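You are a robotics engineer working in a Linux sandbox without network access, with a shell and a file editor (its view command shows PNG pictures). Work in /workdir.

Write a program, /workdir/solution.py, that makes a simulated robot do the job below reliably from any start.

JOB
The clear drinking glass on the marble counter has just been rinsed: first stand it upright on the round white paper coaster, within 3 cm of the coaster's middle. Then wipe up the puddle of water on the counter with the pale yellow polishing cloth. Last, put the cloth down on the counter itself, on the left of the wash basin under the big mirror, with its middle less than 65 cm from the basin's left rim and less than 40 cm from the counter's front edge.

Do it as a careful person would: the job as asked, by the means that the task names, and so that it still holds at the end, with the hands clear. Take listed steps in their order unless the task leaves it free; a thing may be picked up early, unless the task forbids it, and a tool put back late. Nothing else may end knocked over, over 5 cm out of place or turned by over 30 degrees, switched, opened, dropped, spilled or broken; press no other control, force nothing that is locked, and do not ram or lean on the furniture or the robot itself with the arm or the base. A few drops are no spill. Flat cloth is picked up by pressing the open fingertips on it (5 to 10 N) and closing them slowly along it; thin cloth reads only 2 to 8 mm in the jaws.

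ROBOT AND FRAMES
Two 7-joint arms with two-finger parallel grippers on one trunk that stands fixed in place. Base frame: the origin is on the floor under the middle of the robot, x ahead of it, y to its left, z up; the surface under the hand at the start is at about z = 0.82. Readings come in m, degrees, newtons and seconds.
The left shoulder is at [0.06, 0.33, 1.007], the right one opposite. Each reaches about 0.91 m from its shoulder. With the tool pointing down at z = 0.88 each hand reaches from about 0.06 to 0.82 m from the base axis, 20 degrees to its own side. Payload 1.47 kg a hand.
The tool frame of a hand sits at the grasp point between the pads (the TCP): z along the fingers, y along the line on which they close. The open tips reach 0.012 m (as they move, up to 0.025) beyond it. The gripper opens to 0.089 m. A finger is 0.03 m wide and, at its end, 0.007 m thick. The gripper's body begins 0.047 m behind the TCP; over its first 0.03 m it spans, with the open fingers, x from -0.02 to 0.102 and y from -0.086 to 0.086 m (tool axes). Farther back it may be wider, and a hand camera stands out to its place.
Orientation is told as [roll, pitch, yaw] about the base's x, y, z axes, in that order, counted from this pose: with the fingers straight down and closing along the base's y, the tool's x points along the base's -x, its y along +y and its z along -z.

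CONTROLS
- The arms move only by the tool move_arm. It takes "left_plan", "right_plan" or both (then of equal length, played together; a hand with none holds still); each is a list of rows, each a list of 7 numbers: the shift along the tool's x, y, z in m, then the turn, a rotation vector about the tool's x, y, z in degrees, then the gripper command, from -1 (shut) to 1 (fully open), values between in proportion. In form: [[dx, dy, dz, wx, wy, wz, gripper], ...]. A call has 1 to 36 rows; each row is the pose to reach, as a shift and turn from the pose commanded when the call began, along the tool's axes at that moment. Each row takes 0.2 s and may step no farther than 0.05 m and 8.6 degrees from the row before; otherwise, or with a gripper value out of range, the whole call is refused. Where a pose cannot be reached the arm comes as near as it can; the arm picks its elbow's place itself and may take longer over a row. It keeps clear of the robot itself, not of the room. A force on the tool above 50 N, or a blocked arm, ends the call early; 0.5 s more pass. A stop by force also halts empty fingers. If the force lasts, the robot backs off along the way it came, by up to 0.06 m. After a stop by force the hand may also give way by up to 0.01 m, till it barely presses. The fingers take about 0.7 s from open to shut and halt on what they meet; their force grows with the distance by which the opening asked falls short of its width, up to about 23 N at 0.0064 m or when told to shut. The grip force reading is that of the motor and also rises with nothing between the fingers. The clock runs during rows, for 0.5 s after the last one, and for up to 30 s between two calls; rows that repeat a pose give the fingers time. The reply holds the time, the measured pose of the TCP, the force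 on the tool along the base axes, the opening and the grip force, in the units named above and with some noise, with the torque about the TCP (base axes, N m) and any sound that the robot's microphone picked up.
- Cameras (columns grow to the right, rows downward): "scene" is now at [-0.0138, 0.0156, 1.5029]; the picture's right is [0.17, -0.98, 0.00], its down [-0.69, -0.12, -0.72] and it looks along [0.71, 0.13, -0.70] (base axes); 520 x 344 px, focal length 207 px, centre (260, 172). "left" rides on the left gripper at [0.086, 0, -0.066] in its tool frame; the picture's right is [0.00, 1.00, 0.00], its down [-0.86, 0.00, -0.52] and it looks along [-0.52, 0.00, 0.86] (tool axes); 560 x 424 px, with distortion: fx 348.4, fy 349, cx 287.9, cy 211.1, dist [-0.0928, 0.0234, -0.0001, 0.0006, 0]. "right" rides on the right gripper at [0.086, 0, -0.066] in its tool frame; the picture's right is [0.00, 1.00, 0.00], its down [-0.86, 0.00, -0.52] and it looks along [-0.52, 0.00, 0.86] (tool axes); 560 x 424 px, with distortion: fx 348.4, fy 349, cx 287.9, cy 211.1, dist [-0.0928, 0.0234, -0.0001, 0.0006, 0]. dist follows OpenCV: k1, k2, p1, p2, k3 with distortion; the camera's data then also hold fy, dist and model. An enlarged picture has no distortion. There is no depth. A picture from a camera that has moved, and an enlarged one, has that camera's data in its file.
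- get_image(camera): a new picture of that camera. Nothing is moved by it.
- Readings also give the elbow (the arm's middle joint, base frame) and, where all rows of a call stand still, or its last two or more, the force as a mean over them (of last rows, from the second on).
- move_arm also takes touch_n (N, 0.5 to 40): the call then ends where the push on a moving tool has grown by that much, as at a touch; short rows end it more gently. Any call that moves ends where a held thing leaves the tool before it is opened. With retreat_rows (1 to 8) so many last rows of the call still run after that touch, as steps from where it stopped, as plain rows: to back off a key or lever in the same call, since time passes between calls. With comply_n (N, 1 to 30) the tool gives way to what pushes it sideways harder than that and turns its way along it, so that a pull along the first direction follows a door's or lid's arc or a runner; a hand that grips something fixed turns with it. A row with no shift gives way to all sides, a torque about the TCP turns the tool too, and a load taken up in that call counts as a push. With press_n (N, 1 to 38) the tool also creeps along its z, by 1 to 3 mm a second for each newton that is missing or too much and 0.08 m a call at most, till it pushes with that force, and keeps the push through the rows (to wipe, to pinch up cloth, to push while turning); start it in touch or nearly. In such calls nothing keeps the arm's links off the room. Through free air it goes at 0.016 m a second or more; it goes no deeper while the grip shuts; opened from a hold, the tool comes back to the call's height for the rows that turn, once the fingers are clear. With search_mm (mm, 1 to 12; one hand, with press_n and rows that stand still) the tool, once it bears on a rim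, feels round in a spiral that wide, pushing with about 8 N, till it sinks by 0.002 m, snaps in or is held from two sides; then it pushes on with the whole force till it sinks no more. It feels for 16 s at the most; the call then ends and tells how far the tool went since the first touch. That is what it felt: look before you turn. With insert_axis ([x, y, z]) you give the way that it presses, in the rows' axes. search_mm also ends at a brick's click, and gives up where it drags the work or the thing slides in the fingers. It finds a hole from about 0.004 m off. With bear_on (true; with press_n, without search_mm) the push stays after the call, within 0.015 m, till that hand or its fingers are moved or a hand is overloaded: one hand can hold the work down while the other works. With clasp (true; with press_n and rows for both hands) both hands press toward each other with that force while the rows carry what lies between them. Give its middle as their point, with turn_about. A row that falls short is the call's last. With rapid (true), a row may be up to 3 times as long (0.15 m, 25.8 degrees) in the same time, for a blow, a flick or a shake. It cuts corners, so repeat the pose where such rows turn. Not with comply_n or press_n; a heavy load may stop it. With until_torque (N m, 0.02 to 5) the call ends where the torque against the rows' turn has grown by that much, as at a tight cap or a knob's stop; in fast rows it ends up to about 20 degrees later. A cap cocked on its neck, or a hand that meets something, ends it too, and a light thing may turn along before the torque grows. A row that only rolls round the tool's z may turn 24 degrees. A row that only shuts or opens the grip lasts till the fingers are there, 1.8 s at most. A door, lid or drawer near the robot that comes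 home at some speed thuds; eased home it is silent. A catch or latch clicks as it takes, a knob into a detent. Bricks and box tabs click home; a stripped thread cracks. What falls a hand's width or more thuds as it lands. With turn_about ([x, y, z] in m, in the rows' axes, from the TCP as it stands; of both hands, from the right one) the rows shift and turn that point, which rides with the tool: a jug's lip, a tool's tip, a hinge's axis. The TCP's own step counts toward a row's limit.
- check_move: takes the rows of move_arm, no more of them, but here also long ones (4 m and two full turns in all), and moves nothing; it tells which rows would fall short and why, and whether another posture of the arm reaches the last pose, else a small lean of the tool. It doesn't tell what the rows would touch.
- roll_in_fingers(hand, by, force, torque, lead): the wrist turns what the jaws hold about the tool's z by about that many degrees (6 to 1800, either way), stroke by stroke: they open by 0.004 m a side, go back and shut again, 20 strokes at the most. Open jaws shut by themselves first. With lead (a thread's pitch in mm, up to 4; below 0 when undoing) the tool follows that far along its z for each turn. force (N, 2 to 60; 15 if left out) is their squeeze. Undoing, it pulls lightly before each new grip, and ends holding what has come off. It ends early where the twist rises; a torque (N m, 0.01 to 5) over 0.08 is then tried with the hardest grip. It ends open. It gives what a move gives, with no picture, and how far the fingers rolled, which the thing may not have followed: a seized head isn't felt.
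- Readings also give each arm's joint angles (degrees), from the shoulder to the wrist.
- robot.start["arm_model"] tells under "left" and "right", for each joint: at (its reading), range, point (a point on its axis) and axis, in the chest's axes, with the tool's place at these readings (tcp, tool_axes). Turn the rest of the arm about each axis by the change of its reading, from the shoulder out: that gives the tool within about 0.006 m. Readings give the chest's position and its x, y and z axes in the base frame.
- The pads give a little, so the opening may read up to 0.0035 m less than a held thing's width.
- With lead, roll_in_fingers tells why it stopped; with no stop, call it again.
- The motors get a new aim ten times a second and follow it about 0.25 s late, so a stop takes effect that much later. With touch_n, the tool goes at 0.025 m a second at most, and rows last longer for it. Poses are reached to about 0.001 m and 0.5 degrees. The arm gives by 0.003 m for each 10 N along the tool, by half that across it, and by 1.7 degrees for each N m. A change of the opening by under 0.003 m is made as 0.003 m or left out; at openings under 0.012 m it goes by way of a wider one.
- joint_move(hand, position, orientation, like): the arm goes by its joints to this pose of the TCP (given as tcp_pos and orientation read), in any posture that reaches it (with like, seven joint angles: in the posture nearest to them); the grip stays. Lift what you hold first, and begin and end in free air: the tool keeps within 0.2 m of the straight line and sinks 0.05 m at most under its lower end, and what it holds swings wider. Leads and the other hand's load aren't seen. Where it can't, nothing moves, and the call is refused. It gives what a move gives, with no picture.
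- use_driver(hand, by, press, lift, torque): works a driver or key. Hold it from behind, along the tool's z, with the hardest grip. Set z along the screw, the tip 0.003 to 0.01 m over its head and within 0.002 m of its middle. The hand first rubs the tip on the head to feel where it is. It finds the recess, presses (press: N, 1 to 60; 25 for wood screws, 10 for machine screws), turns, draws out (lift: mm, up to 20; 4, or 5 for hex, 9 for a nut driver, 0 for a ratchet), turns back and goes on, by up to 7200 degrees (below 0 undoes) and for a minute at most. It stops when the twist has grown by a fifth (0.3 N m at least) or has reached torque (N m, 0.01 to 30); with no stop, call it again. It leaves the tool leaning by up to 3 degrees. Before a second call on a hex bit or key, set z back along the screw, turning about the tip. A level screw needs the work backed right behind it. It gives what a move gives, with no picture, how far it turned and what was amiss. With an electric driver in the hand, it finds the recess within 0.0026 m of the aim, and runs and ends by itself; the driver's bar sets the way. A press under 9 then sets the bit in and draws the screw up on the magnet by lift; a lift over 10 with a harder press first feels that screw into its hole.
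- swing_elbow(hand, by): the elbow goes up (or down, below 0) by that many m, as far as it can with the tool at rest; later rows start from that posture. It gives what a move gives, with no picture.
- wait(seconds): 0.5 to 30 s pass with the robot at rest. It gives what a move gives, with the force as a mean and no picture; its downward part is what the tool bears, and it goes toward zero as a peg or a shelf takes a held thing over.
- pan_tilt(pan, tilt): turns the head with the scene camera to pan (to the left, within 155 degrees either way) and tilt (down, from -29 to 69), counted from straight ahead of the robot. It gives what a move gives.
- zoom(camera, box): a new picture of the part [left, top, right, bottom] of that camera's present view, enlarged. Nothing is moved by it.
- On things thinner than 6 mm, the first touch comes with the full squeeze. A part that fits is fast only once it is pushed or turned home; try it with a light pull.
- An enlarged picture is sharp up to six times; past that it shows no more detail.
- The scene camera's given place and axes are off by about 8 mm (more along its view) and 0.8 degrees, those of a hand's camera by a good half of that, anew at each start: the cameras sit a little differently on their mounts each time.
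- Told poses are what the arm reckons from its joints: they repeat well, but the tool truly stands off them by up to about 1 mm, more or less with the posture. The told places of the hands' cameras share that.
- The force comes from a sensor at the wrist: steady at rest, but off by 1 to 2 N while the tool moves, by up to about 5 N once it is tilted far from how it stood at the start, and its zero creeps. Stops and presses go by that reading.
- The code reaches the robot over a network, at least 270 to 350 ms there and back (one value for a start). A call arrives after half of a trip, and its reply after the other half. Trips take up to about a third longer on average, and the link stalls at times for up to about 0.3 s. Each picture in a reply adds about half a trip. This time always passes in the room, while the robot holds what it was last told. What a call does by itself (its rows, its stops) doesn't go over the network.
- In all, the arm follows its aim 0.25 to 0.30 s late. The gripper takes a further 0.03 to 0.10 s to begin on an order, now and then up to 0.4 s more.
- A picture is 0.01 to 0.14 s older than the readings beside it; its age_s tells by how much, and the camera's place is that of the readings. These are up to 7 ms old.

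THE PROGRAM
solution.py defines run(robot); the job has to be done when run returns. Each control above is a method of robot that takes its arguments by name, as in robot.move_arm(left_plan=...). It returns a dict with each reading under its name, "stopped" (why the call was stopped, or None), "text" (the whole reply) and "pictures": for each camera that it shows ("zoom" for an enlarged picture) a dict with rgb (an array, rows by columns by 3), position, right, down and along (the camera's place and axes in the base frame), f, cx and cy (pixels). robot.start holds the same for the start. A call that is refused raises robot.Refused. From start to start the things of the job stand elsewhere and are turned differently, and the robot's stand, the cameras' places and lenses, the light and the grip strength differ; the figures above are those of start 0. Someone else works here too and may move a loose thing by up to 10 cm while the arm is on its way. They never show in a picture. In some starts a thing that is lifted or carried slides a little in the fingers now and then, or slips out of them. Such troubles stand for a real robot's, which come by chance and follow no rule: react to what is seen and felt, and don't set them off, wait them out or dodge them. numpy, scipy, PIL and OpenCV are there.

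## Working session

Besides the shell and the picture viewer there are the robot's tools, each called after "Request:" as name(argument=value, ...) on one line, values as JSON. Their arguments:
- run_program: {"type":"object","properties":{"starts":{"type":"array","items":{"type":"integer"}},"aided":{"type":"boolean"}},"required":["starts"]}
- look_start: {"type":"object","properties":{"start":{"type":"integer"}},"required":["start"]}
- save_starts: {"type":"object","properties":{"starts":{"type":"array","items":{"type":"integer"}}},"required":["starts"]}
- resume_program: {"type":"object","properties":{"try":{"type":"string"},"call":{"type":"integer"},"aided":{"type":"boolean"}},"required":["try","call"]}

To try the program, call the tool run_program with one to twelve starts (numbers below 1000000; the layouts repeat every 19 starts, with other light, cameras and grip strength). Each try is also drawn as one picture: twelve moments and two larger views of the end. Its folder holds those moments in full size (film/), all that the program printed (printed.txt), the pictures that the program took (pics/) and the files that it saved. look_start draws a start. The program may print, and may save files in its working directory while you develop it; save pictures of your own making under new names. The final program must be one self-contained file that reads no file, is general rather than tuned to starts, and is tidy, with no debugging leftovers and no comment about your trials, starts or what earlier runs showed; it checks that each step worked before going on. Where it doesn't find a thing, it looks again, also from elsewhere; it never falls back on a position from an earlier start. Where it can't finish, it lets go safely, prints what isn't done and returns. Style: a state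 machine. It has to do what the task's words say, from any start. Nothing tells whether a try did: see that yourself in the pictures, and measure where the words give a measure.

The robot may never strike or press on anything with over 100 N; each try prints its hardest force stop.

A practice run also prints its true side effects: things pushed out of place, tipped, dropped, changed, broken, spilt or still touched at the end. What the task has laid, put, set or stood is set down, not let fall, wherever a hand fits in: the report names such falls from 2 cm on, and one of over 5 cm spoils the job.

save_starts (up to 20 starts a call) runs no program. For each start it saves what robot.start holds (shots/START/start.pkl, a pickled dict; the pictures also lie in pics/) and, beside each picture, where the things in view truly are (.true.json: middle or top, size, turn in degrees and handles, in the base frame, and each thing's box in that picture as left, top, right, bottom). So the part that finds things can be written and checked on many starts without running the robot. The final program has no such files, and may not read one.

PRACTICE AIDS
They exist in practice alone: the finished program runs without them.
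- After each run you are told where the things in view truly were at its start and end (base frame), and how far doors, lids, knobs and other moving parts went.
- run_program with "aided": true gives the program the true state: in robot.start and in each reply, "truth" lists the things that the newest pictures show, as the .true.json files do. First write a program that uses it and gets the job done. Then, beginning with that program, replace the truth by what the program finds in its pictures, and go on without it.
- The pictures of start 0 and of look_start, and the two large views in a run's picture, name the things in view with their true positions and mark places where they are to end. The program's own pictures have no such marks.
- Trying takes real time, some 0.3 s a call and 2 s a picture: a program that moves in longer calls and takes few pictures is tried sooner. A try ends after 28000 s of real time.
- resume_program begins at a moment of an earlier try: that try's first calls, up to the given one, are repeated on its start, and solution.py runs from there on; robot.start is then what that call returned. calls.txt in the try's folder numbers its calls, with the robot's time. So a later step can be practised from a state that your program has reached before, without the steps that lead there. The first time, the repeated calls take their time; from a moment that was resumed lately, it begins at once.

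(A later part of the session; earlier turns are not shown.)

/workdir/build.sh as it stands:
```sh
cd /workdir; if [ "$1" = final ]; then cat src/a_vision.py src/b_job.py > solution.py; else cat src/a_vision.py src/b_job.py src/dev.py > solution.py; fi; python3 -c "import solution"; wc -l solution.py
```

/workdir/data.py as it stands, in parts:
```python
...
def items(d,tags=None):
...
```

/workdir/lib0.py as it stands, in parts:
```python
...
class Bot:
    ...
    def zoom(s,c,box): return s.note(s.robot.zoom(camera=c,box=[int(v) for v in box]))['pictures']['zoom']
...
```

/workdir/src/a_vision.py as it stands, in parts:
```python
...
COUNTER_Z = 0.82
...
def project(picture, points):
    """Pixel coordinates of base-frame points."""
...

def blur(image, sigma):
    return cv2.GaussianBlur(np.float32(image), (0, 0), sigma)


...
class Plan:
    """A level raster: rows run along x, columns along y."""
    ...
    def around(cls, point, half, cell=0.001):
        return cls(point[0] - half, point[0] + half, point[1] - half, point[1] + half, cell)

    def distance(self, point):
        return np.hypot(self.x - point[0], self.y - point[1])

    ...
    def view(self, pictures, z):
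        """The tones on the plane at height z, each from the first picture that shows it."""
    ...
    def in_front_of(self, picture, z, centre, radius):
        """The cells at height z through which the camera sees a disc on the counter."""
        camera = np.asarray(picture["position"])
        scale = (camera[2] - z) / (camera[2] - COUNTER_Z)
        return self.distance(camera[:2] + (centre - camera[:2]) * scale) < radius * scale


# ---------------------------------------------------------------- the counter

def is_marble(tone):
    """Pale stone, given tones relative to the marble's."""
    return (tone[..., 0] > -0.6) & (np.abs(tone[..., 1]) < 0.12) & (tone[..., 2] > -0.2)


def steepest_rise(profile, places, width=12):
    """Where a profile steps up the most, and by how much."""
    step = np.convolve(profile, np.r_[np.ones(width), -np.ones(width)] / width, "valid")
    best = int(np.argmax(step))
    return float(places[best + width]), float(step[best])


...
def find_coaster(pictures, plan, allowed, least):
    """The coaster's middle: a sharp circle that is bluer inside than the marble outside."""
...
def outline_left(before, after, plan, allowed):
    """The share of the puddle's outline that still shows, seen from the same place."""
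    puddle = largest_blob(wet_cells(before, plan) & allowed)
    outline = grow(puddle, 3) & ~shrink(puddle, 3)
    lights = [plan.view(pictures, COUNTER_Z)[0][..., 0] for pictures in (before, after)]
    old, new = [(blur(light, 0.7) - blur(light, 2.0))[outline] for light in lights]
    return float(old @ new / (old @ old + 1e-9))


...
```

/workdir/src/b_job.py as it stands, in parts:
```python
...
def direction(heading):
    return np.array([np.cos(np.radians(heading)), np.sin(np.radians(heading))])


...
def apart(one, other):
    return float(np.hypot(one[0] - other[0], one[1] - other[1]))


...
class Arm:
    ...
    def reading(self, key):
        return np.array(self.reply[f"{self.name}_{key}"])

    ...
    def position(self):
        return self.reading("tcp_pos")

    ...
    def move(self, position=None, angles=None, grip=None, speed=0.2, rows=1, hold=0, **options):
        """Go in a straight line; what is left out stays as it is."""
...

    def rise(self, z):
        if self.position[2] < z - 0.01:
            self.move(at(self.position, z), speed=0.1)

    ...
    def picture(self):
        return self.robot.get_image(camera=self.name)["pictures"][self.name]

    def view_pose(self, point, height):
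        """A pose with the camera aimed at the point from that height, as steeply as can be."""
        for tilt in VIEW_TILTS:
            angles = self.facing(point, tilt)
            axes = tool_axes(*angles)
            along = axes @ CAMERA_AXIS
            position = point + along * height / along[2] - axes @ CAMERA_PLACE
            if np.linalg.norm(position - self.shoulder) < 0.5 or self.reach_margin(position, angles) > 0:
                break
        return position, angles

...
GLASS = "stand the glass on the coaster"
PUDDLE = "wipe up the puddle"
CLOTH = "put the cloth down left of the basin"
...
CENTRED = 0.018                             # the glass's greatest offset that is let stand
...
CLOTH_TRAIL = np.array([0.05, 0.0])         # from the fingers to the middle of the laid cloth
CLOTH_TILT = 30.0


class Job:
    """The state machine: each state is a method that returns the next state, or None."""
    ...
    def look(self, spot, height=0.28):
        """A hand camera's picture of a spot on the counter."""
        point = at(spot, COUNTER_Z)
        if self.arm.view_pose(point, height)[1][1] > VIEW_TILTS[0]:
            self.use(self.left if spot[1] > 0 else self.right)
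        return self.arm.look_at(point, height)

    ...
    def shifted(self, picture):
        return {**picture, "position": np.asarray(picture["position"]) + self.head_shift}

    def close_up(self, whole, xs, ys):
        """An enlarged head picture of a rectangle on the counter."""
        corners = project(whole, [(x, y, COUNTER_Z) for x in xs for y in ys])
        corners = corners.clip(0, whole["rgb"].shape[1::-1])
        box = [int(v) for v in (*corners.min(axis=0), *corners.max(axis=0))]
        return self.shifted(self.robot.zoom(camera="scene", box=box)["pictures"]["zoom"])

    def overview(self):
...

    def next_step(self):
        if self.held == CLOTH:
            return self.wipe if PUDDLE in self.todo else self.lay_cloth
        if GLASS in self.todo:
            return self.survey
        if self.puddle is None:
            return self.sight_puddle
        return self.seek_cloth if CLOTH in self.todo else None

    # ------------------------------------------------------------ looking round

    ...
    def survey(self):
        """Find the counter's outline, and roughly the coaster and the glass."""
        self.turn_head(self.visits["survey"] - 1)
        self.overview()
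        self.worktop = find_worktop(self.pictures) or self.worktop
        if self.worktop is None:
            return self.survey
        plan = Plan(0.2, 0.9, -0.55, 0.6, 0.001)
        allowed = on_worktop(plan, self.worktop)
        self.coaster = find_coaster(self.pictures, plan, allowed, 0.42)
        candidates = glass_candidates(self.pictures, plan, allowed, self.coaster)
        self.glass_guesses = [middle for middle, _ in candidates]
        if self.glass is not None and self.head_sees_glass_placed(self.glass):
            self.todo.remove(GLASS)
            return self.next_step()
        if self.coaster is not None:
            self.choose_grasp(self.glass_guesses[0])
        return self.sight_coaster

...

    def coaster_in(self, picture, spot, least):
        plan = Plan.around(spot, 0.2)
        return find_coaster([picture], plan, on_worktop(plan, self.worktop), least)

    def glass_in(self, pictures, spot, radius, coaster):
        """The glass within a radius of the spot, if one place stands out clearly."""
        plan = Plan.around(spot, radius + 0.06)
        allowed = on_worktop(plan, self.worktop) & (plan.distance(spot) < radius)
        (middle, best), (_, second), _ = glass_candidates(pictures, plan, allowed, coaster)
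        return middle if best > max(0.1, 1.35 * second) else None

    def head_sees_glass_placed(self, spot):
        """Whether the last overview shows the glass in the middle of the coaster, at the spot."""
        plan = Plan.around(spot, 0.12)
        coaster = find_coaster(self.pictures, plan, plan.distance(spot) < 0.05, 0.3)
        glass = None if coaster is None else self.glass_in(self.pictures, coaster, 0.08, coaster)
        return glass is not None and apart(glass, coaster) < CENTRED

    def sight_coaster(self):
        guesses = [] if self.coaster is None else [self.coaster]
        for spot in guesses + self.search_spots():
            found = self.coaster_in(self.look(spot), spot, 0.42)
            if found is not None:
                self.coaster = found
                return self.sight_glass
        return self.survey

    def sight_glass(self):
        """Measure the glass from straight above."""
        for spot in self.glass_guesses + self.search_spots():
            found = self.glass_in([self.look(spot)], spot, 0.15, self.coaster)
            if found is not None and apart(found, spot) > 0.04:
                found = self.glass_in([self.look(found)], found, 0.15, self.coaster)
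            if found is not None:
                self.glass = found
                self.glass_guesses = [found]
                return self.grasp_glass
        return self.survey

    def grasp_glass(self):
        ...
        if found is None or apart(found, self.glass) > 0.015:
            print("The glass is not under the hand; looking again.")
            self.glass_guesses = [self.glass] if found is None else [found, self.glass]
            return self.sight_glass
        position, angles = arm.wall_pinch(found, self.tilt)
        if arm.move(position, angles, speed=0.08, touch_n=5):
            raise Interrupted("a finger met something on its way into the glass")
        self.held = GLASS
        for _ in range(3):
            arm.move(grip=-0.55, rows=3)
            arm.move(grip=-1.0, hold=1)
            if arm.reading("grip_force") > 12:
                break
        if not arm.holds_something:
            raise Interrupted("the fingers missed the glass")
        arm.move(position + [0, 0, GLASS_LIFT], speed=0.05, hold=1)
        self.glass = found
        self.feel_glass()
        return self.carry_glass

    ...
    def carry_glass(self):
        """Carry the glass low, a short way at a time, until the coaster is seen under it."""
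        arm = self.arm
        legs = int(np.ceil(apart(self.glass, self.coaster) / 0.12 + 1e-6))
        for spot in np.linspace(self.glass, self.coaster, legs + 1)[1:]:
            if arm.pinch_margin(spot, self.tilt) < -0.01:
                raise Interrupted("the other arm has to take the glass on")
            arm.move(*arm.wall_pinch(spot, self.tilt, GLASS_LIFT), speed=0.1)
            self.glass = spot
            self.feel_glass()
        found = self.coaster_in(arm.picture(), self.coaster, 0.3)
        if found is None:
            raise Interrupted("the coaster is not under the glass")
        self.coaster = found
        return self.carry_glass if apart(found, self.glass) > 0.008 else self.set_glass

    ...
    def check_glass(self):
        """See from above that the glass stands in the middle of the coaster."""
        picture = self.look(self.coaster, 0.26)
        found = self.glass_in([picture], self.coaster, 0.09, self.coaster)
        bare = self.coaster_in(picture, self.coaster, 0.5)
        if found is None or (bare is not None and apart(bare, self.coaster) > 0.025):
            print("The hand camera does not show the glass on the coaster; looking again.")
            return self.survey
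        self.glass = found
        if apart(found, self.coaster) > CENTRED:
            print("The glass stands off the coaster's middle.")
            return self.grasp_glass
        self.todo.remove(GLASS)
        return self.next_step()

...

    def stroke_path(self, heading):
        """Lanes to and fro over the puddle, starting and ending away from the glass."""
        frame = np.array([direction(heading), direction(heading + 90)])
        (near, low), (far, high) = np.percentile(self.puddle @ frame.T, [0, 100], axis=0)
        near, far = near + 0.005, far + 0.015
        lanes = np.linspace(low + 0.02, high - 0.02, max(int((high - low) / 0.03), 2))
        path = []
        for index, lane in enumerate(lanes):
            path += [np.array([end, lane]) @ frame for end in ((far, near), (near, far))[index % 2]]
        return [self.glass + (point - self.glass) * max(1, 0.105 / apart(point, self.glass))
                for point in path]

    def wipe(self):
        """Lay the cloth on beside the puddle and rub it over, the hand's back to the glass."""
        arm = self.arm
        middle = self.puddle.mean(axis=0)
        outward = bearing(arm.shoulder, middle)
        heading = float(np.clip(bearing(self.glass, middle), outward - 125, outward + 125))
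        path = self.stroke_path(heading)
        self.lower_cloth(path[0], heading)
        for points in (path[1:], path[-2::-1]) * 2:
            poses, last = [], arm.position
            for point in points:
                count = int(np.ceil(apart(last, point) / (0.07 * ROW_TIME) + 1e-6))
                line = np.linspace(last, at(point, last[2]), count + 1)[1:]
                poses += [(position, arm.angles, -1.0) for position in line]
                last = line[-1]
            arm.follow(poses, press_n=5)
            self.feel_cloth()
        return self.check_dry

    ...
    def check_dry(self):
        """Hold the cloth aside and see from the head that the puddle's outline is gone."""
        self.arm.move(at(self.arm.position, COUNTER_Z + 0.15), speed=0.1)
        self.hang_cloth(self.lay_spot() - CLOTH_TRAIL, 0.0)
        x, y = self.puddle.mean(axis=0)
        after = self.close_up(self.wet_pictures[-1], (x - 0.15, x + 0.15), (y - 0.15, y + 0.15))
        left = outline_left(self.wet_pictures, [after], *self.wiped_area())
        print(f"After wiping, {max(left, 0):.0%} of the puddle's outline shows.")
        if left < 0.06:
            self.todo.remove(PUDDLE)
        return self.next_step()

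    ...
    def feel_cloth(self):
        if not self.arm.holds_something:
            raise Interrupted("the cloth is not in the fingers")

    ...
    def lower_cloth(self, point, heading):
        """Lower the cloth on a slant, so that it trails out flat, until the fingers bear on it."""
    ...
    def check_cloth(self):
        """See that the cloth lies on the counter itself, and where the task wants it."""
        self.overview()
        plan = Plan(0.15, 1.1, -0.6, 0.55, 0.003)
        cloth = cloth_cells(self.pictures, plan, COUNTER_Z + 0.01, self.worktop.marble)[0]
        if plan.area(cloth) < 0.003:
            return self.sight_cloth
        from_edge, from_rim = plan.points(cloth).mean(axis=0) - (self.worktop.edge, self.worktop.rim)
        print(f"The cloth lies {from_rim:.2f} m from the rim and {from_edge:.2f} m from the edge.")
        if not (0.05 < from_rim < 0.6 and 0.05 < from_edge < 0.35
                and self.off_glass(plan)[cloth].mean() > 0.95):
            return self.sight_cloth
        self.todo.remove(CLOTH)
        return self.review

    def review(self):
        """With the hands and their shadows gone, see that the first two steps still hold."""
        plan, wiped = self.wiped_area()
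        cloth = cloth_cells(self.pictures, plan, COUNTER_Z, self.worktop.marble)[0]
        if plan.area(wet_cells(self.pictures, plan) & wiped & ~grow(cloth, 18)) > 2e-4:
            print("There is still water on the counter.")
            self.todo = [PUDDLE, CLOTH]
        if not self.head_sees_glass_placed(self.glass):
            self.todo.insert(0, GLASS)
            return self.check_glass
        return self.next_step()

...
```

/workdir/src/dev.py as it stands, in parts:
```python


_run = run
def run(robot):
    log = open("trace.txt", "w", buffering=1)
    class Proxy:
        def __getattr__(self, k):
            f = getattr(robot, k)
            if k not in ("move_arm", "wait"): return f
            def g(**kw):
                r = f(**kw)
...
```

```bash
cd /workdir && cp -r src src_011 && python3 - <<'E'
import re
a=open('src/a_vision.py').read(); b=open('src/b_job.py').read()
def rep(s,old,new):
    assert s.count(old)==1,(s.count(old),old); return s.replace(old,new)

a=rep(a,'''        return self.distance(camera[:2] + (centre - camera[:2]) * scale) < radius * scale

''','''        return self.distance(camera[:2] + (centre - camera[:2]) * scale) < radius * scale

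    def detail(self, pictures, fine, coarse):
        """The pattern of light on the counter, between two grades of blur."""
        light = self.view(pictures, COUNTER_Z)[0][..., 0]
        return blur(light, fine) - blur(light, coarse)


def unchanged(before, after, spot):
    """Whether a spot on the counter looks as it did, seen from the same place."""
    plan = Plan.around(spot, 0.1, 0.002)
    old, new = [plan.detail(pictures, 1, 4)[plan.distance(spot) < 0.07]
                for pictures in (before, after)]
    return np.corrcoef(old, new)[0, 1] > 0.95

''')
a=rep(a,'''    lights = [plan.view(pictures, COUNTER_Z)[0][..., 0] for pictures in (before, after)]
    old, new = [(blur(light, 0.7) - blur(light, 2.0))[outline] for light in lights]
''','''    old, new = [plan.detail(pictures, 0.7, 2)[outline] for pictures in (before, after)]
''')
a=rep(a,'''def blur(image, sigma):
''','''def box_around(picture, xs, ys):
    """The pixel box that holds a rectangle on the counter."""
    corners = project(picture, [(x, y, COUNTER_Z) for x in xs for y in ys])
    corners = corners.clip(0, picture["rgb"].shape[1::-1])
    return [int(v) for v in (*corners.min(axis=0), *corners.max(axis=0))]


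def blur(image, sigma):
''')

b=rep(b,'''        corners = project(whole, [(x, y, COUNTER_Z) for x in xs for y in ys])
        corners = corners.clip(0, whole["rgb"].shape[1::-1])
        box = [int(v) for v in (*corners.min(axis=0), *corners.max(axis=0))]
        return self.shifted(self.robot.zoom(camera="scene", box=box)["pictures"]["zoom"])
''','''        reply = self.robot.zoom(camera="scene", box=box_around(whole, xs, ys))
        return self.shifted(reply["pictures"]["zoom"])
''')
b=rep(b,'''    def view_pose(self, point, height):
''','''    def close_up(self, whole, spot):
        """An enlarged, and so less grainy, picture of a spot on the counter."""
        box = box_around(whole, spot[0] + np.array([-0.07, 0.07]), spot[1] + np.array([-0.07, 0.07]))
        return self.robot.zoom(camera=self.name, box=box)["pictures"]["zoom"]

    def view_pose(self, point, height):
''')
b=rep(b,'''    def rise(self, z):
''','''    def squeeze(self):
        """Shut the nearly closed fingers, and again from a little wider if they hold weakly."""
        for attempt in range(3):
            if attempt:
                self.move(grip=-0.6, rows=3)
            self.move(grip=-1.0, hold=1)
            if self.reading("grip_force") > 13:
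                return

    def rise(self, z):
''')
b=rep(b,'''        for _ in range(3):
            arm.move(grip=-0.55, rows=3)
            arm.move(grip=-1.0, hold=1)
            if arm.reading("grip_force") > 12:
                break
''','''        arm.move(grip=-0.55, rows=3)
        arm.squeeze()
''')
b=rep(b,'''        arm.move(grip=-1.0, hold=1)
        self.feel_cloth()
''','''        arm.squeeze()
        self.feel_cloth()
''')
b=rep(b,'''    def next_step(self):
''','''    def done(self, step):
        self.todo = [other for other in self.todo if other != step]

    def next_step(self):
''')
b=rep(b,'''            return self.survey
        plan = Plan(0.2, 0.9, -0.55, 0.6, 0.001)
''','''            return self.survey
        if self.glass is not None and self.head_sees_glass_placed():
            self.done(GLASS)
            return self.next_step()
        plan = Plan(0.2, 0.9, -0.55, 0.6, 0.001)
''')
b=rep(b,'''        if self.glass is not None and self.head_sees_glass_placed(self.glass):
            self.todo.remove(GLASS)
            return self.next_step()
''','')
b=rep(b,'''    def head_sees_glass_placed(self, spot):
        """Whether the last overview shows the glass in the middle of the coaster, at the spot."""
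        plan = Plan.around(spot, 0.12)
        coaster = find_coaster(self.pictures, plan, plan.distance(spot) < 0.05, 0.3)
''','''    def head_sees_glass_placed(self):
        """Whether the last overview shows the glass, where it was left, centred on the coaster."""
        plan = Plan.around(self.glass, 0.12)
        coaster = find_coaster(self.pictures, plan, plan.distance(self.glass) < 0.05, 0.3)
''')
b=rep(b,'''                self.glass_guesses = [found]
                return self.grasp_glass
''','''                self.glass_guesses = [found]
                return self.grasp_glass if apart(found, self.coaster) > CENTRED else self.check_glass
''')
b=rep(b,'''        picture = self.look(self.coaster, 0.26)
        found = self.glass_in([picture], self.coaster, 0.09, self.coaster)
        bare = self.coaster_in(picture, self.coaster, 0.5)
        if found is None or (bare is not None and apart(bare, self.coaster) > 0.025):
            print("The hand camera does not show the glass on the coaster; looking again.")
            return self.survey
        self.glass = found
        if apart(found, self.coaster) > CENTRED:
            print("The glass stands off the coaster's middle.")
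            return self.grasp_glass
        self.todo.remove(GLASS)
''','''        whole = self.look(self.glass, 0.26)
        pictures = [self.arm.close_up(whole, self.glass), whole]
        coaster = self.coaster_in(pictures, self.glass, 0.38)
        if coaster is not None:
            self.coaster = coaster
        found = self.glass_in(pictures, self.glass, 0.09, self.coaster)
        if found is None:
            print("The hand camera does not show the glass on the coaster; looking again.")
            return self.survey
        self.glass = found
        if apart(found, self.coaster) > CENTRED:
            print("The glass stands off the coaster's middle.")
            return self.grasp_glass
        self.done(GLASS)
''')
b=rep(b,'''    def coaster_in(self, picture, spot, least):
        plan = Plan.around(spot, 0.2)
        return find_coaster([picture], plan,''','''    def coaster_in(self, pictures, spot, least):
        plan = Plan.around(spot, 0.2)
        return find_coaster(pictures, plan,''')
b=rep(b,'self.coaster_in(self.look(spot), spot, 0.42)','self.coaster_in([self.look(spot)], spot, 0.42)')
b=rep(b,'self.coaster_in(arm.picture(), self.coaster, 0.3)','self.coaster_in([arm.picture()], self.coaster, 0.3)')
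b=rep(b,'''    def stroke_path(self, heading):
        """Lanes to and fro over the puddle, starting and ending away from the glass."""
        frame = np.array([direction(heading), direction(heading + 90)])
        (near, low), (far, high) = np.percentile(self.puddle @ frame.T, [0, 100], axis=0)
        near, far = near + 0.005, far + 0.015
        lanes = np.linspace(low + 0.02, high - 0.02, max(int((high - low) / 0.03), 2))
''','''    def stroke_path(self, heading, margin):
        """Lanes to and fro over the puddle and a margin round it, keeping off the glass."""
        frame = np.array([direction(heading), direction(heading + 90)])
        (near, low), (far, high) = np.percentile(self.puddle @ frame.T, [0, 100], axis=0)
        near, far = near - margin + 0.005, far + 0.015
        low, high = low - margin + 0.015, high + margin - 0.015
        lanes = np.linspace(low, high, 1 + max(int(np.ceil((high - low) / 0.035)), 1))
''')
b=rep(b,'''        path = self.stroke_path(heading)
        self.lower_cloth(path[0], heading)
        for points in (path[1:], path[-2::-1]) * 2:
''','''        close, wide = self.stroke_path(heading, 0.0), self.stroke_path(heading, DROP_MARGIN)
        self.lower_cloth(close[0], heading)
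        for points in (close[1:], close[-2::-1], wide, wide[-2::-1]):
''')
b=rep(b,'''CLOTH_TILT = 30.0
''','''CLOTH_TILT = 30.0
DROP_MARGIN = 0.025                         # round the puddle, for drops that are pushed aside
''')
b=rep(b,'self.close_up(self.wet_pictures[-1], (x','self.close_up(self.pictures[-1], (x')
b=rep(b,'self.todo.remove(PUDDLE)','self.done(PUDDLE)')
b=rep(b,'self.todo.remove(CLOTH)','self.done(CLOTH)')
b=rep(b,'''        if not self.head_sees_glass_placed(self.glass):
            self.todo.insert''','''        if not unchanged(self.wet_pictures, self.pictures, self.glass):
            self.todo.insert''')
open('src/a_vision.py','w').write(a); open('src/b_job.py','w').write(b)
E
sh build.sh
```

```text
984 solution.py
```

```bash
cd /workdir && python3 - <<'E'
a=open('src/a_vision.py').read(); b=open('src/b_job.py').read()
def rep(s,old,new):
    assert s.count(old)==1,(s.count(old),old); return s.replace(old,new)
a=rep(a,'''def box_around(picture, xs, ys):
    """The pixel box that holds a rectangle on the counter."""
    corners = project(picture, [(x, y, COUNTER_Z) for x in xs for y in ys])
    corners = corners.clip(0, picture["rgb"].shape[1::-1])
    return [int(v) for v in (*corners.min(axis=0), *corners.max(axis=0))]
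''','''def box_around(picture, spots):
    """The pixel box that holds these spots of the counter."""
    pixels = project(picture, [(x, y, COUNTER_Z) for x, y in spots])
    pixels = pixels.clip(0, picture["rgb"].shape[1::-1])
    return [int(v) for v in (*pixels.min(axis=0), *pixels.max(axis=0))]
''')
b=rep(b,'''        reply = self.robot.zoom(camera="scene", box=box_around(whole, xs, ys))
        return self.shifted(reply["pictures"]["zoom"])
''','''        box = box_around(whole, [(x, y) for x in xs for y in ys])
        return self.shifted(self.robot.zoom(camera="scene", box=box)["pictures"]["zoom"])
''')
b=rep(b,'''        box = box_around(whole, spot[0] + np.array([-0.07, 0.07]), spot[1] + np.array([-0.07, 0.07]))
''','''        box = box_around(whole, [spot + 0.08 * direction(angle) for angle in range(0, 360, 30)])
''')
open('src/a_vision.py','w').write(a); open('src/b_job.py','w').write(b)
E
cat > src/dev.py <<'E'


_run = run
def run(robot):
    import os, glob
    log = open("trace.txt", "w", buffering=1)
    fault = ""
    for f in sorted(glob.glob("/workdir/tmp/faults/*")):
        try:
            fault = open(f).read().strip(); os.remove(f); break
        except OSError as e:
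            print("fault file", e); fault = ""
    if fault: print("DEV FAULT:", fault)
    faults = set(fault.split())
    class Proxy:
        def __getattr__(self, k):
            f = getattr(robot, k)
            if k not in ("move_arm", "wait"): return f
            def g(**kw):
                r = f(**kw)
                for h in ("left", "right"):
                    if h + "_plan" in kw:
                        extra = [l for l in r["text"].split("\n") if not (l.startswith(("left_", "right_", "chest", "head", "time")) or "joints allow" in l)]
                        print("  ", r["time"], h, len(kw[h + "_plan"]), {a: b for a, b in kw.items() if "plan" not in a} or "", r[h + "_tcp_pos"], "F", r[h + "_ft_force"], "op", r[h + "_opening"], r[h + "_grip_force"], "q", [round(q) for q in r[h + "_joint angles"]], " ".join(extra)[:150], file=log)
                return r
            return g
    job = Job(Proxy())
    def take(name):
        if name in faults:
            faults.discard(name); print("DEV: injecting", name); return True
    def drop(grip=0.0, up=0.0):
        job.arm.move(grip=grip, rows=3, hold=3)
        if up: job.arm.move(job.arm.position + [0, 0, up])
        job.arm.move(grip=-1.0, rows=2, hold=2)
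    cur = {}
    class V(Counter):
        def __setitem__(s, k, v):
            print(k, "glass", job.glass, "coaster", job.coaster, "cloth", job.cloth_spot, file=log); super().__setitem__(k, v)
            cur["state"] = k; cur["n"] = 0
            if k == "carry_glass" and take("coaster_moved"): job.coaster = job.coaster + [-0.05, -0.085]
            if k == "carry_glass" and take("coaster_moved2"): job.coaster = job.coaster + [-0.08, 0.05]
            if k == "set_glass" and take("glass_off"): job.arm.move(job.arm.position + [-0.02, 0.015, 0])
            if k == "sight_glass" and take("glass_unseen"): job.glass_guesses = []
            if k == "sight_coaster" and take("coaster_unseen"): job.coaster = None
            if k == "pinch_cloth" and take("cloth_moved"):
                job.cloth_view = [{**p, "position": np.array(p["position"]) + [0, 0.07, 0]} for p in job.cloth_view[0]], job.cloth_view[1]
                job.cloth_spot = job.cloth_spot + [0, 0.07, 0]
            if k == "wipe" and take("half_wipe"):
                real = job.puddle; path = job.stroke_path
                job.stroke_path = lambda h, m: [p + [0.06, 0] for p in path(h, 0)[-2:]]
            if k == "check_dry" and "stroke_path" in vars(job): del job.stroke_path
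    job.visits = V()
    fg, fc = job.feel_glass, job.feel_cloth
    def feel_glass():
        cur["n"] += 1
        if cur["state"] == "carry_glass" and cur["n"] == 1 and take("glass_slip"): drop(-0.5)
        fg()
    def feel_cloth():
        cur["n"] += 1
        if take("cloth_slip_%s_%d" % (cur["state"], cur["n"])): drop(0.0, 0.04 if job.arm.position[2] < 0.86 else 0)
        fc()
    job.feel_glass, job.feel_cloth = feel_glass, feel_cloth
    np.set_printoptions(precision=3, suppress=True)
    job.run()
E
sh build.sh; mkdir -p tmp/faults; sed -n 20,30p runs/011_start26/calls.txt; grep -n . runs/011_start26/trace.txt | sed -n 18,34p | cut -c1-150
```

```text
1024 solution.py
20 36.1 s move_arm
21 38.1 s move_arm
22 40.0 s move_arm
23 41.9 s move_arm
24 42.2 s get_image
25 44.4 s move_arm
26 47.2 s move_arm
27 48.8 s move_arm
28 50.9 s move_arm
29 51.2 s get_image
30 52.9 s pan_tilt
18:   40.0 right 5  [0.5951, 0.0988, 0.9114] F [-0.1, 0.0, -3.1] op 0.0097 27.6 q [26, 28, 14, 101, -19, 22, 17] 
19:   41.9 right 5  [0.6095, 0.1918, 0.9124] F [-0.1, -0.6, -3.0] op 0.0097 27.8 q [33, 42, 14, 78, -20, 31, 16] 
20:set_glass glass [0.635 0.162] coaster [0.636 0.161] cloth None
21:   44.4 right 4 {'touch_n': 3} [0.6094, 0.1922, 0.8914] F [-0.1, -0.3, -2.4] op 0.0097 27.9 q [34, 44, 14, 79, -21, 29, 16] stopped in row 4 (right
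22:   47.2 right 8  [0.6095, 0.1922, 0.8915] F [0.0, -0.1, 0.0] op 0.0312 0.0 q [34, 44, 14, 79, -21, 29, 16] 
23:   48.8 right 4  [0.6095, 0.1924, 0.9693] F [0.6, -0.1, -0.8] op 0.0312 0.0 q [33, 39, 16, 74, -18, 39, 14] 
24:check_glass glass [0.635 0.162] coaster [0.636 0.161] cloth None
25:   50.9 right 2  [0.6071, 0.1362, 0.9798] F [0.0, 0.1, -0.2] op 0.0889 0.1 q [26, 30, 18, 88, -15, 33, 9] 
26:survey glass [0.635 0.162] coaster [0.636 0.161] cloth None
27:   58.2 right 22  [0.3006, -0.6696, 1.1298] F [0.3, -0.1, 0.3] op 0.0889 0.0 q [-16, -13, -33, 102, -7, 90, 7] 
28:sight_puddle glass [0.635 0.162] coaster [0.645 0.145] cloth None
29:   71.7 right 17  [0.4478, -0.0369, 0.9981] F [0.1, -0.1, -0.1] op 0.0889 0.0 q [28, -16, 9, 141, 6, 24, -4] 
30:sight_cloth glass [0.635 0.162] coaster [0.645 0.145] cloth None
31:   75.0 right 9  [0.7672, -0.1129, 1.0985] F [0.4, -0.1, 0.1] op 0.0889 0.1 q [17, 32, 0, 64, 0, 54, 0] 
32:pinch_cloth glass [0.635 0.162] coaster [0.645 0.145] cloth [ 0.813 -0.101  0.925]
33:   77.7 right 4  [0.8133, -0.1005, 0.9848] F [0.4, 0.1, -0.7] op 0.0889 0.0 q [21, 47, -6, 57, -3, 47, 15] 
34:   81.5 right 10 {'touch_n': 4} [0.8138, -0.1, 0.9367] F [0.3, -0.1, 1.7] op 0.0889 0.5 q [22, 48, -6, 62, -4, 40, 17] stopped in row 6 (right hand
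```

```bash
cd /workdir && rm -f tmp/faults/*; i=0; for f in "none" "none" "glass_slip cloth_slip_wipe_1" "coaster_moved cloth_slip_pinch_cloth_2" "glass_off cloth_slip_wipe_3" "glass_unseen cloth_slip_check_dry_1"; do echo "$f" > tmp/faults/0$i; i=$((i+1)); done; chmod -R 777 tmp/faults; ls tmp/faults
```

```text
00
01
02
03
04
05
```

Request:
run_program(starts=[26,23,20,25,27,21])

```text
start 26: the program ran to its end; ended at 183 s after 78 calls; force stops 0; side effects: none; picture: runs/012_start26/film.png
truly, at the start (base frame, m): drinking glass middle [0.571, -0.223, 0.864], turned 51.0 degrees; right coaster top [0.641, 0.157, 0.82], turned -152.0 degrees; polishing cloth middle [0.871, -0.108, 0.919], its own corners [[0.962, -0.001, 0.921], [0.964, -0.215, 0.921], [0.959, -0.22, 0.918], [0.999, 0.022, 0.918]], 54% lying open; wash counter top [0.56, 0.03, 0.82], turned -90.0 degrees; paper coaster middle [0.641, 0.157, 0.82], turned -173.0 degrees
truly, at the end (base frame, m): drinking glass middle [0.637, 0.167, 0.864], turned 88.0 degrees; right coaster top [0.641, 0.157, 0.82], turned -152.0 degrees; polishing cloth middle [0.52, -0.159, 0.835], its own corners [[0.595, -0.094, 0.826], [0.586, -0.176, 0.822], [0.59, -0.16, 0.828], [0.588, -0.056, 0.822]], 26% lying open; wash counter top [0.56, 0.03, 0.82], turned -90.0 degrees
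truly, parts that move: bamboo box drawer slides from 0 (shut) to 150 (open) mm: 0 at the start, 0 to 0 on the way, 0 at the end; top supply drawer slides from 0 (shut) to 360 (open) mm: 0 at the start, 0 to 0 on the way, 0 at the end; mirror light button slides from 0 (shut) to 4 (open) mm: -0 at the start, -0 to -0 on the way, -0 at the end; middle supply drawer slides from 0 (shut) to 360 (open) mm: 0 at the start, 0 to 0 on the way, 0 at the end
DEV FAULT: none
The glass is not under the hand; looking again.
After wiping, 3% of the puddle's outline shows.
The cloth lies 0.17 m from the rim and 0.18 m from the edge.
All done.

start 23: the program ran to its end; ended at 220 s after 96 calls; force stops 0; side effects: none; picture: runs/012_start23/film.png
truly, at the start (base frame, m): drinking glass middle [0.516, -0.131, 0.864], turned 16.0 degrees; right coaster top [0.459, 0.213, 0.82], turned 99.0 degrees; polishing cloth middle [0.771, -0.158, 0.919], its own corners [[0.862, -0.051, 0.921], [0.864, -0.266, 0.921], [0.859, -0.271, 0.918], [0.899, -0.029, 0.918]], 54% lying open; wash counter top [0.46, -0.02, 0.82], turned -90.0 degrees; paper coaster middle [0.459, 0.213, 0.82], turned 78.0 degrees
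truly, at the end (base frame, m): drinking glass middle [0.457, 0.214, 0.864], turned 48.0 degrees; right coaster top [0.459, 0.213, 0.82], turned 99.0 degrees; polishing cloth middle [0.361, -0.193, 0.844], its own corners [[0.374, -0.165, 0.822], [0.406, -0.26, 0.824], [0.37, -0.234, 0.822], [0.397, -0.186, 0.821]], 21% lying open; wash counter top [0.46, -0.02, 0.82], turned -90.0 degrees; hair dryer middle [0.686, 0.695, 0.857], turned -90.0 degrees
truly, parts that move: top supply drawer slides from 0 (shut) to 360 (open) mm: 0 at the start, 0 to 0 on the way, 0 at the end; bamboo box drawer slides from 0 (shut) to 150 (open) mm: 0 at the start, 0 to 0 on the way, 0 at the end; mirror light button slides from 0 (shut) to 4 (open) mm: -0 at the start, -0 to -0 on the way, -0 at the end; middle supply drawer slides from 0 (shut) to 360 (open) mm: 0 at the start, 0 to 0 on the way, 0 at the end
DEV FAULT: coaster_moved cloth_slip_pinch_cloth_2
DEV: injecting coaster_moved
DEV: injecting cloth_slip_pinch_cloth_2
pinch_cloth: the cloth is not in the fingers
After wiping, 0% of the puddle's outline shows.
The cloth lies 0.17 m from the rim and 0.11 m from the edge.
All done.

start 20: the program ran to its end; ended at 252 s after 145 calls; force stops 7, the hardest at 50 N; side effects: none; picture: runs/012_start20/film.png
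truly, at the start (base frame, m): drinking glass middle [0.409, -0.205, 0.864], turned 83.0 degrees; right coaster top [0.643, 0.266, 0.82], turned -43.0 degrees; polishing cloth middle [0.771, -0.108, 0.919], its own corners [[0.862, -0.001, 0.921], [0.864, -0.215, 0.921], [0.859, -0.22, 0.918], [0.899, 0.022, 0.918]], 54% lying open; wash counter top [0.46, 0.03, 0.82], turned -90.0 degrees; paper coaster middle [0.643, 0.266, 0.82], turned -64.0 degrees
truly, at the end (base frame, m): drinking glass middle [0.644, 0.268, 0.864], turned 134.0 degrees; right coaster top [0.643, 0.266, 0.82], turned -43.0 degrees; polishing cloth middle [0.496, -0.142, 0.838], its own corners [[0.575, -0.069, 0.822], [0.522, -0.158, 0.825], [0.516, -0.166, 0.821], [0.578, -0.093, 0.821]], 25% lying open; wash counter top [0.46, 0.03, 0.82], turned -90.0 degrees; hair dryer middle [0.686, 0.745, 0.857], turned -90.0 degrees
truly, parts that move: mirror light button slides from 0 (shut) to 4 (open) mm: -0 at the start, -0 to -0 on the way, -0 at the end; bamboo box drawer slides from 0 (shut) to 150 (open) mm: 0 at the start, 0 to 0 on the way, 0 at the end; top supply drawer slides from 0 (shut) to 360 (open) mm: 0 at the start, 0 to 0 on the way, 0 at the end; middle supply drawer slides from 0 (shut) to 360 (open) mm: 0 at the start, 0 to 0 on the way, 0 at the end
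DEV FAULT: glass_unseen cloth_slip_check_dry_1
DEV: injecting glass_unseen
DEV: injecting cloth_slip_check_dry_1
check_dry: the cloth is not in the fingers
sight_cloth: stopped in row 17 (right hand): the force on the tool passed its limit at 50 N (the readings are from after the stop); the commanded pose is now the measured one
sight_cloth: stopped in row 16 (right hand): the force on the tool passed its limit at 50 N (the readings are from after the stop); the commanded pose is now the measured one
sight_cloth: stopped in row 16 (right hand): the force on the tool passed its limit at 50 N (the readings are from after the stop); the commanded pose is now the measured one
sight_cloth: stopped in row 17 (right hand): the force on the tool passed its limit at 50 N (the readings are from after the stop); the commanded pose is now the measured one
sight_cloth: stopped in row 16 (right hand): the force on the tool passed its limit at 50 N (the readings are from after the stop); the commanded pose is now the measured one
sight_cloth: stopped in row 17 (right hand): the force on the tool passed its limit at 50 N (the readings are from after the stop); the commanded pose is now the measured one
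sight_cloth: stopped in row 17 (right hand): the force on the tool passed its limit at 50 N (the readings are from after the stop); the commanded pose is now the measured one
Giving up at sight_cloth.
Not done: wipe up the puddle; put the cloth down left of the basin.

start 25: the program ran to its end; ended at 165 s after 73 calls; force stops 0; side effects: none; picture: runs/012_start25/film.png
truly, at the start (base frame, m): drinking glass middle [0.636, -0.163, 0.864], turned 96.0 degrees; right coaster top [0.682, 0.164, 0.82], turned 170.0 degrees; polishing cloth middle [0.821, -0.108, 0.919], its own corners [[0.912, -0.001, 0.921], [0.914, -0.215, 0.921], [0.909, -0.22, 0.918], [0.949, 0.022, 0.918]], 54% lying open; wash counter top [0.51, 0.03, 0.82], turned -90.0 degrees; paper coaster middle [0.682, 0.164, 0.82], turned 149.0 degrees; top supply drawer middle [0.514, 0.09, 0.643], slid to 0.0 (shut 0.0, open 0.36)
truly, at the end (base frame, m): drinking glass middle [0.687, 0.163, 0.864], turned 127.0 degrees; right coaster top [0.682, 0.164, 0.82], turned 170.0 degrees; polishing cloth middle [0.477, -0.118, 0.836], its own corners [[0.542, -0.089, 0.822], [0.514, -0.195, 0.827], [0.507, -0.196, 0.822], [0.596, -0.155, 0.823]], 24% lying open; wash counter top [0.51, 0.03, 0.82], turned -90.0 degrees
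truly, parts that move: top supply drawer slides from 0 (shut) to 360 (open) mm: 0 at the start, 0 to 0 on the way, 0 at the end; bamboo box drawer slides from 0 (shut) to 150 (open) mm: 0 at the start, 0 to 0 on the way, 0 at the end; mirror light button slides from 0 (shut) to 4 (open) mm: -0 at the start, -0 to -0 on the way, -0 at the end; middle supply drawer slides from 0 (shut) to 360 (open) mm: 0 at the start, 0 to 0 on the way, 0 at the end
DEV FAULT: none
After wiping, 2% of the puddle's outline shows.
The cloth lies 0.21 m from the rim and 0.19 m from the edge.
All done.

start 27: the program ran to its end; ended at 276 s after 125 calls; force stops 1, the hardest at 50 N; side effects: none; picture: runs/012_start27/film.png
truly, at the start (base frame, m): drinking glass middle [0.591, -0.1, 0.864], turned 10.0 degrees; right coaster top [0.57, 0.147, 0.82], turned -47.0 degrees; polishing cloth middle [0.771, -0.108, 0.919], its own corners [[0.862, -0.001, 0.921], [0.864, -0.216, 0.921], [0.859, -0.221, 0.918], [0.899, 0.021, 0.918]], 54% lying open; wash counter top [0.46, 0.03, 0.82], turned -90.0 degrees; paper coaster middle [0.57, 0.147, 0.82], turned -67.0 degrees; bamboo box drawer middle [0.752, -0.096, 0.853], slid to 0.0 (shut 0.0, open 0.15); spent reed middle [0.7, 0.548, 0.917], turned -90.0 degrees; bamboo box middle [0.789, -0.096, 0.868], turned -90.0 degrees
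truly, at the end (base frame, m): drinking glass middle [0.571, 0.148, 0.864], turned 25.0 degrees; right coaster top [0.569, 0.145, 0.82], turned -48.0 degrees; polishing cloth middle [0.387, -0.13, 0.841], its own corners [[0.497, -0.177, 0.822], [0.298, -0.171, 0.822], [0.303, -0.164, 0.822], [0.408, -0.169, 0.823]], 24% lying open; wash counter top [0.46, 0.03, 0.82], turned -90.0 degrees; hair dryer middle [0.686, 0.745, 0.857], turned -90.0 degrees
truly, parts that move: bamboo box drawer slides from 0 (shut) to 150 (open) mm: 0 at the start, 0 to 0 on the way, 0 at the end; top supply drawer slides from 0 (shut) to 360 (open) mm: 0 at the start, 0 to 0 on the way, 0 at the end; mirror light button slides from 0 (shut) to 4 (open) mm: -0 at the start, -0 to -0 on the way, -0 at the end; middle supply drawer slides from 0 (shut) to 360 (open) mm: 0 at the start, 0 to 0 on the way, 0 at the end
DEV FAULT: glass_off cloth_slip_wipe_3
DEV: injecting glass_off
The glass stands off the coaster's middle.
DEV: injecting cloth_slip_wipe_3
wipe: the cloth is not in the fingers
sight_cloth: stopped in row 17 (right hand): the force on the tool passed its limit at 50 N (the readings are from after the stop); the commanded pose is now the measured one
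After wiping, 1% of the puddle's outline shows.
The cloth lies 0.18 m from the rim and 0.14 m from the edge.
All done.

start 21: the program ran to its end; ended at 261 s after 127 calls; force stops 0; side effects: none; picture: runs/012_start21/film.png
truly, at the start (base frame, m): drinking glass middle [0.632, -0.153, 0.864], turned -15.0 degrees; right coaster top [0.646, 0.399, 0.82], turned -177.0 degrees; polishing cloth middle [0.871, -0.058, 0.919], its own corners [[0.962, 0.049, 0.921], [0.964, -0.165, 0.921], [0.959, -0.17, 0.918], [0.999, 0.072, 0.918]], 54% lying open; wash counter top [0.56, 0.08, 0.82], turned -90.0 degrees; paper coaster middle [0.646, 0.399, 0.82], turned 162.0 degrees
truly, at the end (base frame, m): drinking glass middle [0.651, 0.4, 0.864], turned 39.0 degrees; right coaster top [0.646, 0.399, 0.82], turned -177.0 degrees; polishing cloth middle [0.484, -0.092, 0.842], its own corners [[0.55, -0.124, 0.827], [0.46, -0.052, 0.823], [0.471, -0.04, 0.822], [0.562, -0.06, 0.826]], 16% lying open; wash counter top [0.56, 0.08, 0.82], turned -90.0 degrees
truly, parts that move: top supply drawer slides from 0 (shut) to 360 (open) mm: 0 at the start, 0 to 0 on the way, 0 at the end; bamboo box drawer slides from 0 (shut) to 150 (open) mm: 0 at the start, 0 to 0 on the way, 0 at the end; mirror light button slides from 0 (shut) to 4 (open) mm: -0 at the start, -0 to -0 on the way, -0 at the end; middle supply drawer slides from 0 (shut) to 360 (open) mm: 0 at the start, 0 to 0 on the way, 0 at the end
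DEV FAULT: glass_slip cloth_slip_wipe_1
DEV: injecting glass_slip
carry_glass: the glass does not hang in the fingers
The glass is not under the hand; looking again.
DEV: injecting cloth_slip_wipe_1
wipe: the cloth is not in the fingers
After wiping, 0% of the puddle's outline shows.
The cloth lies 0.18 m from the rim and 0.15 m from the edge.
All done.
```

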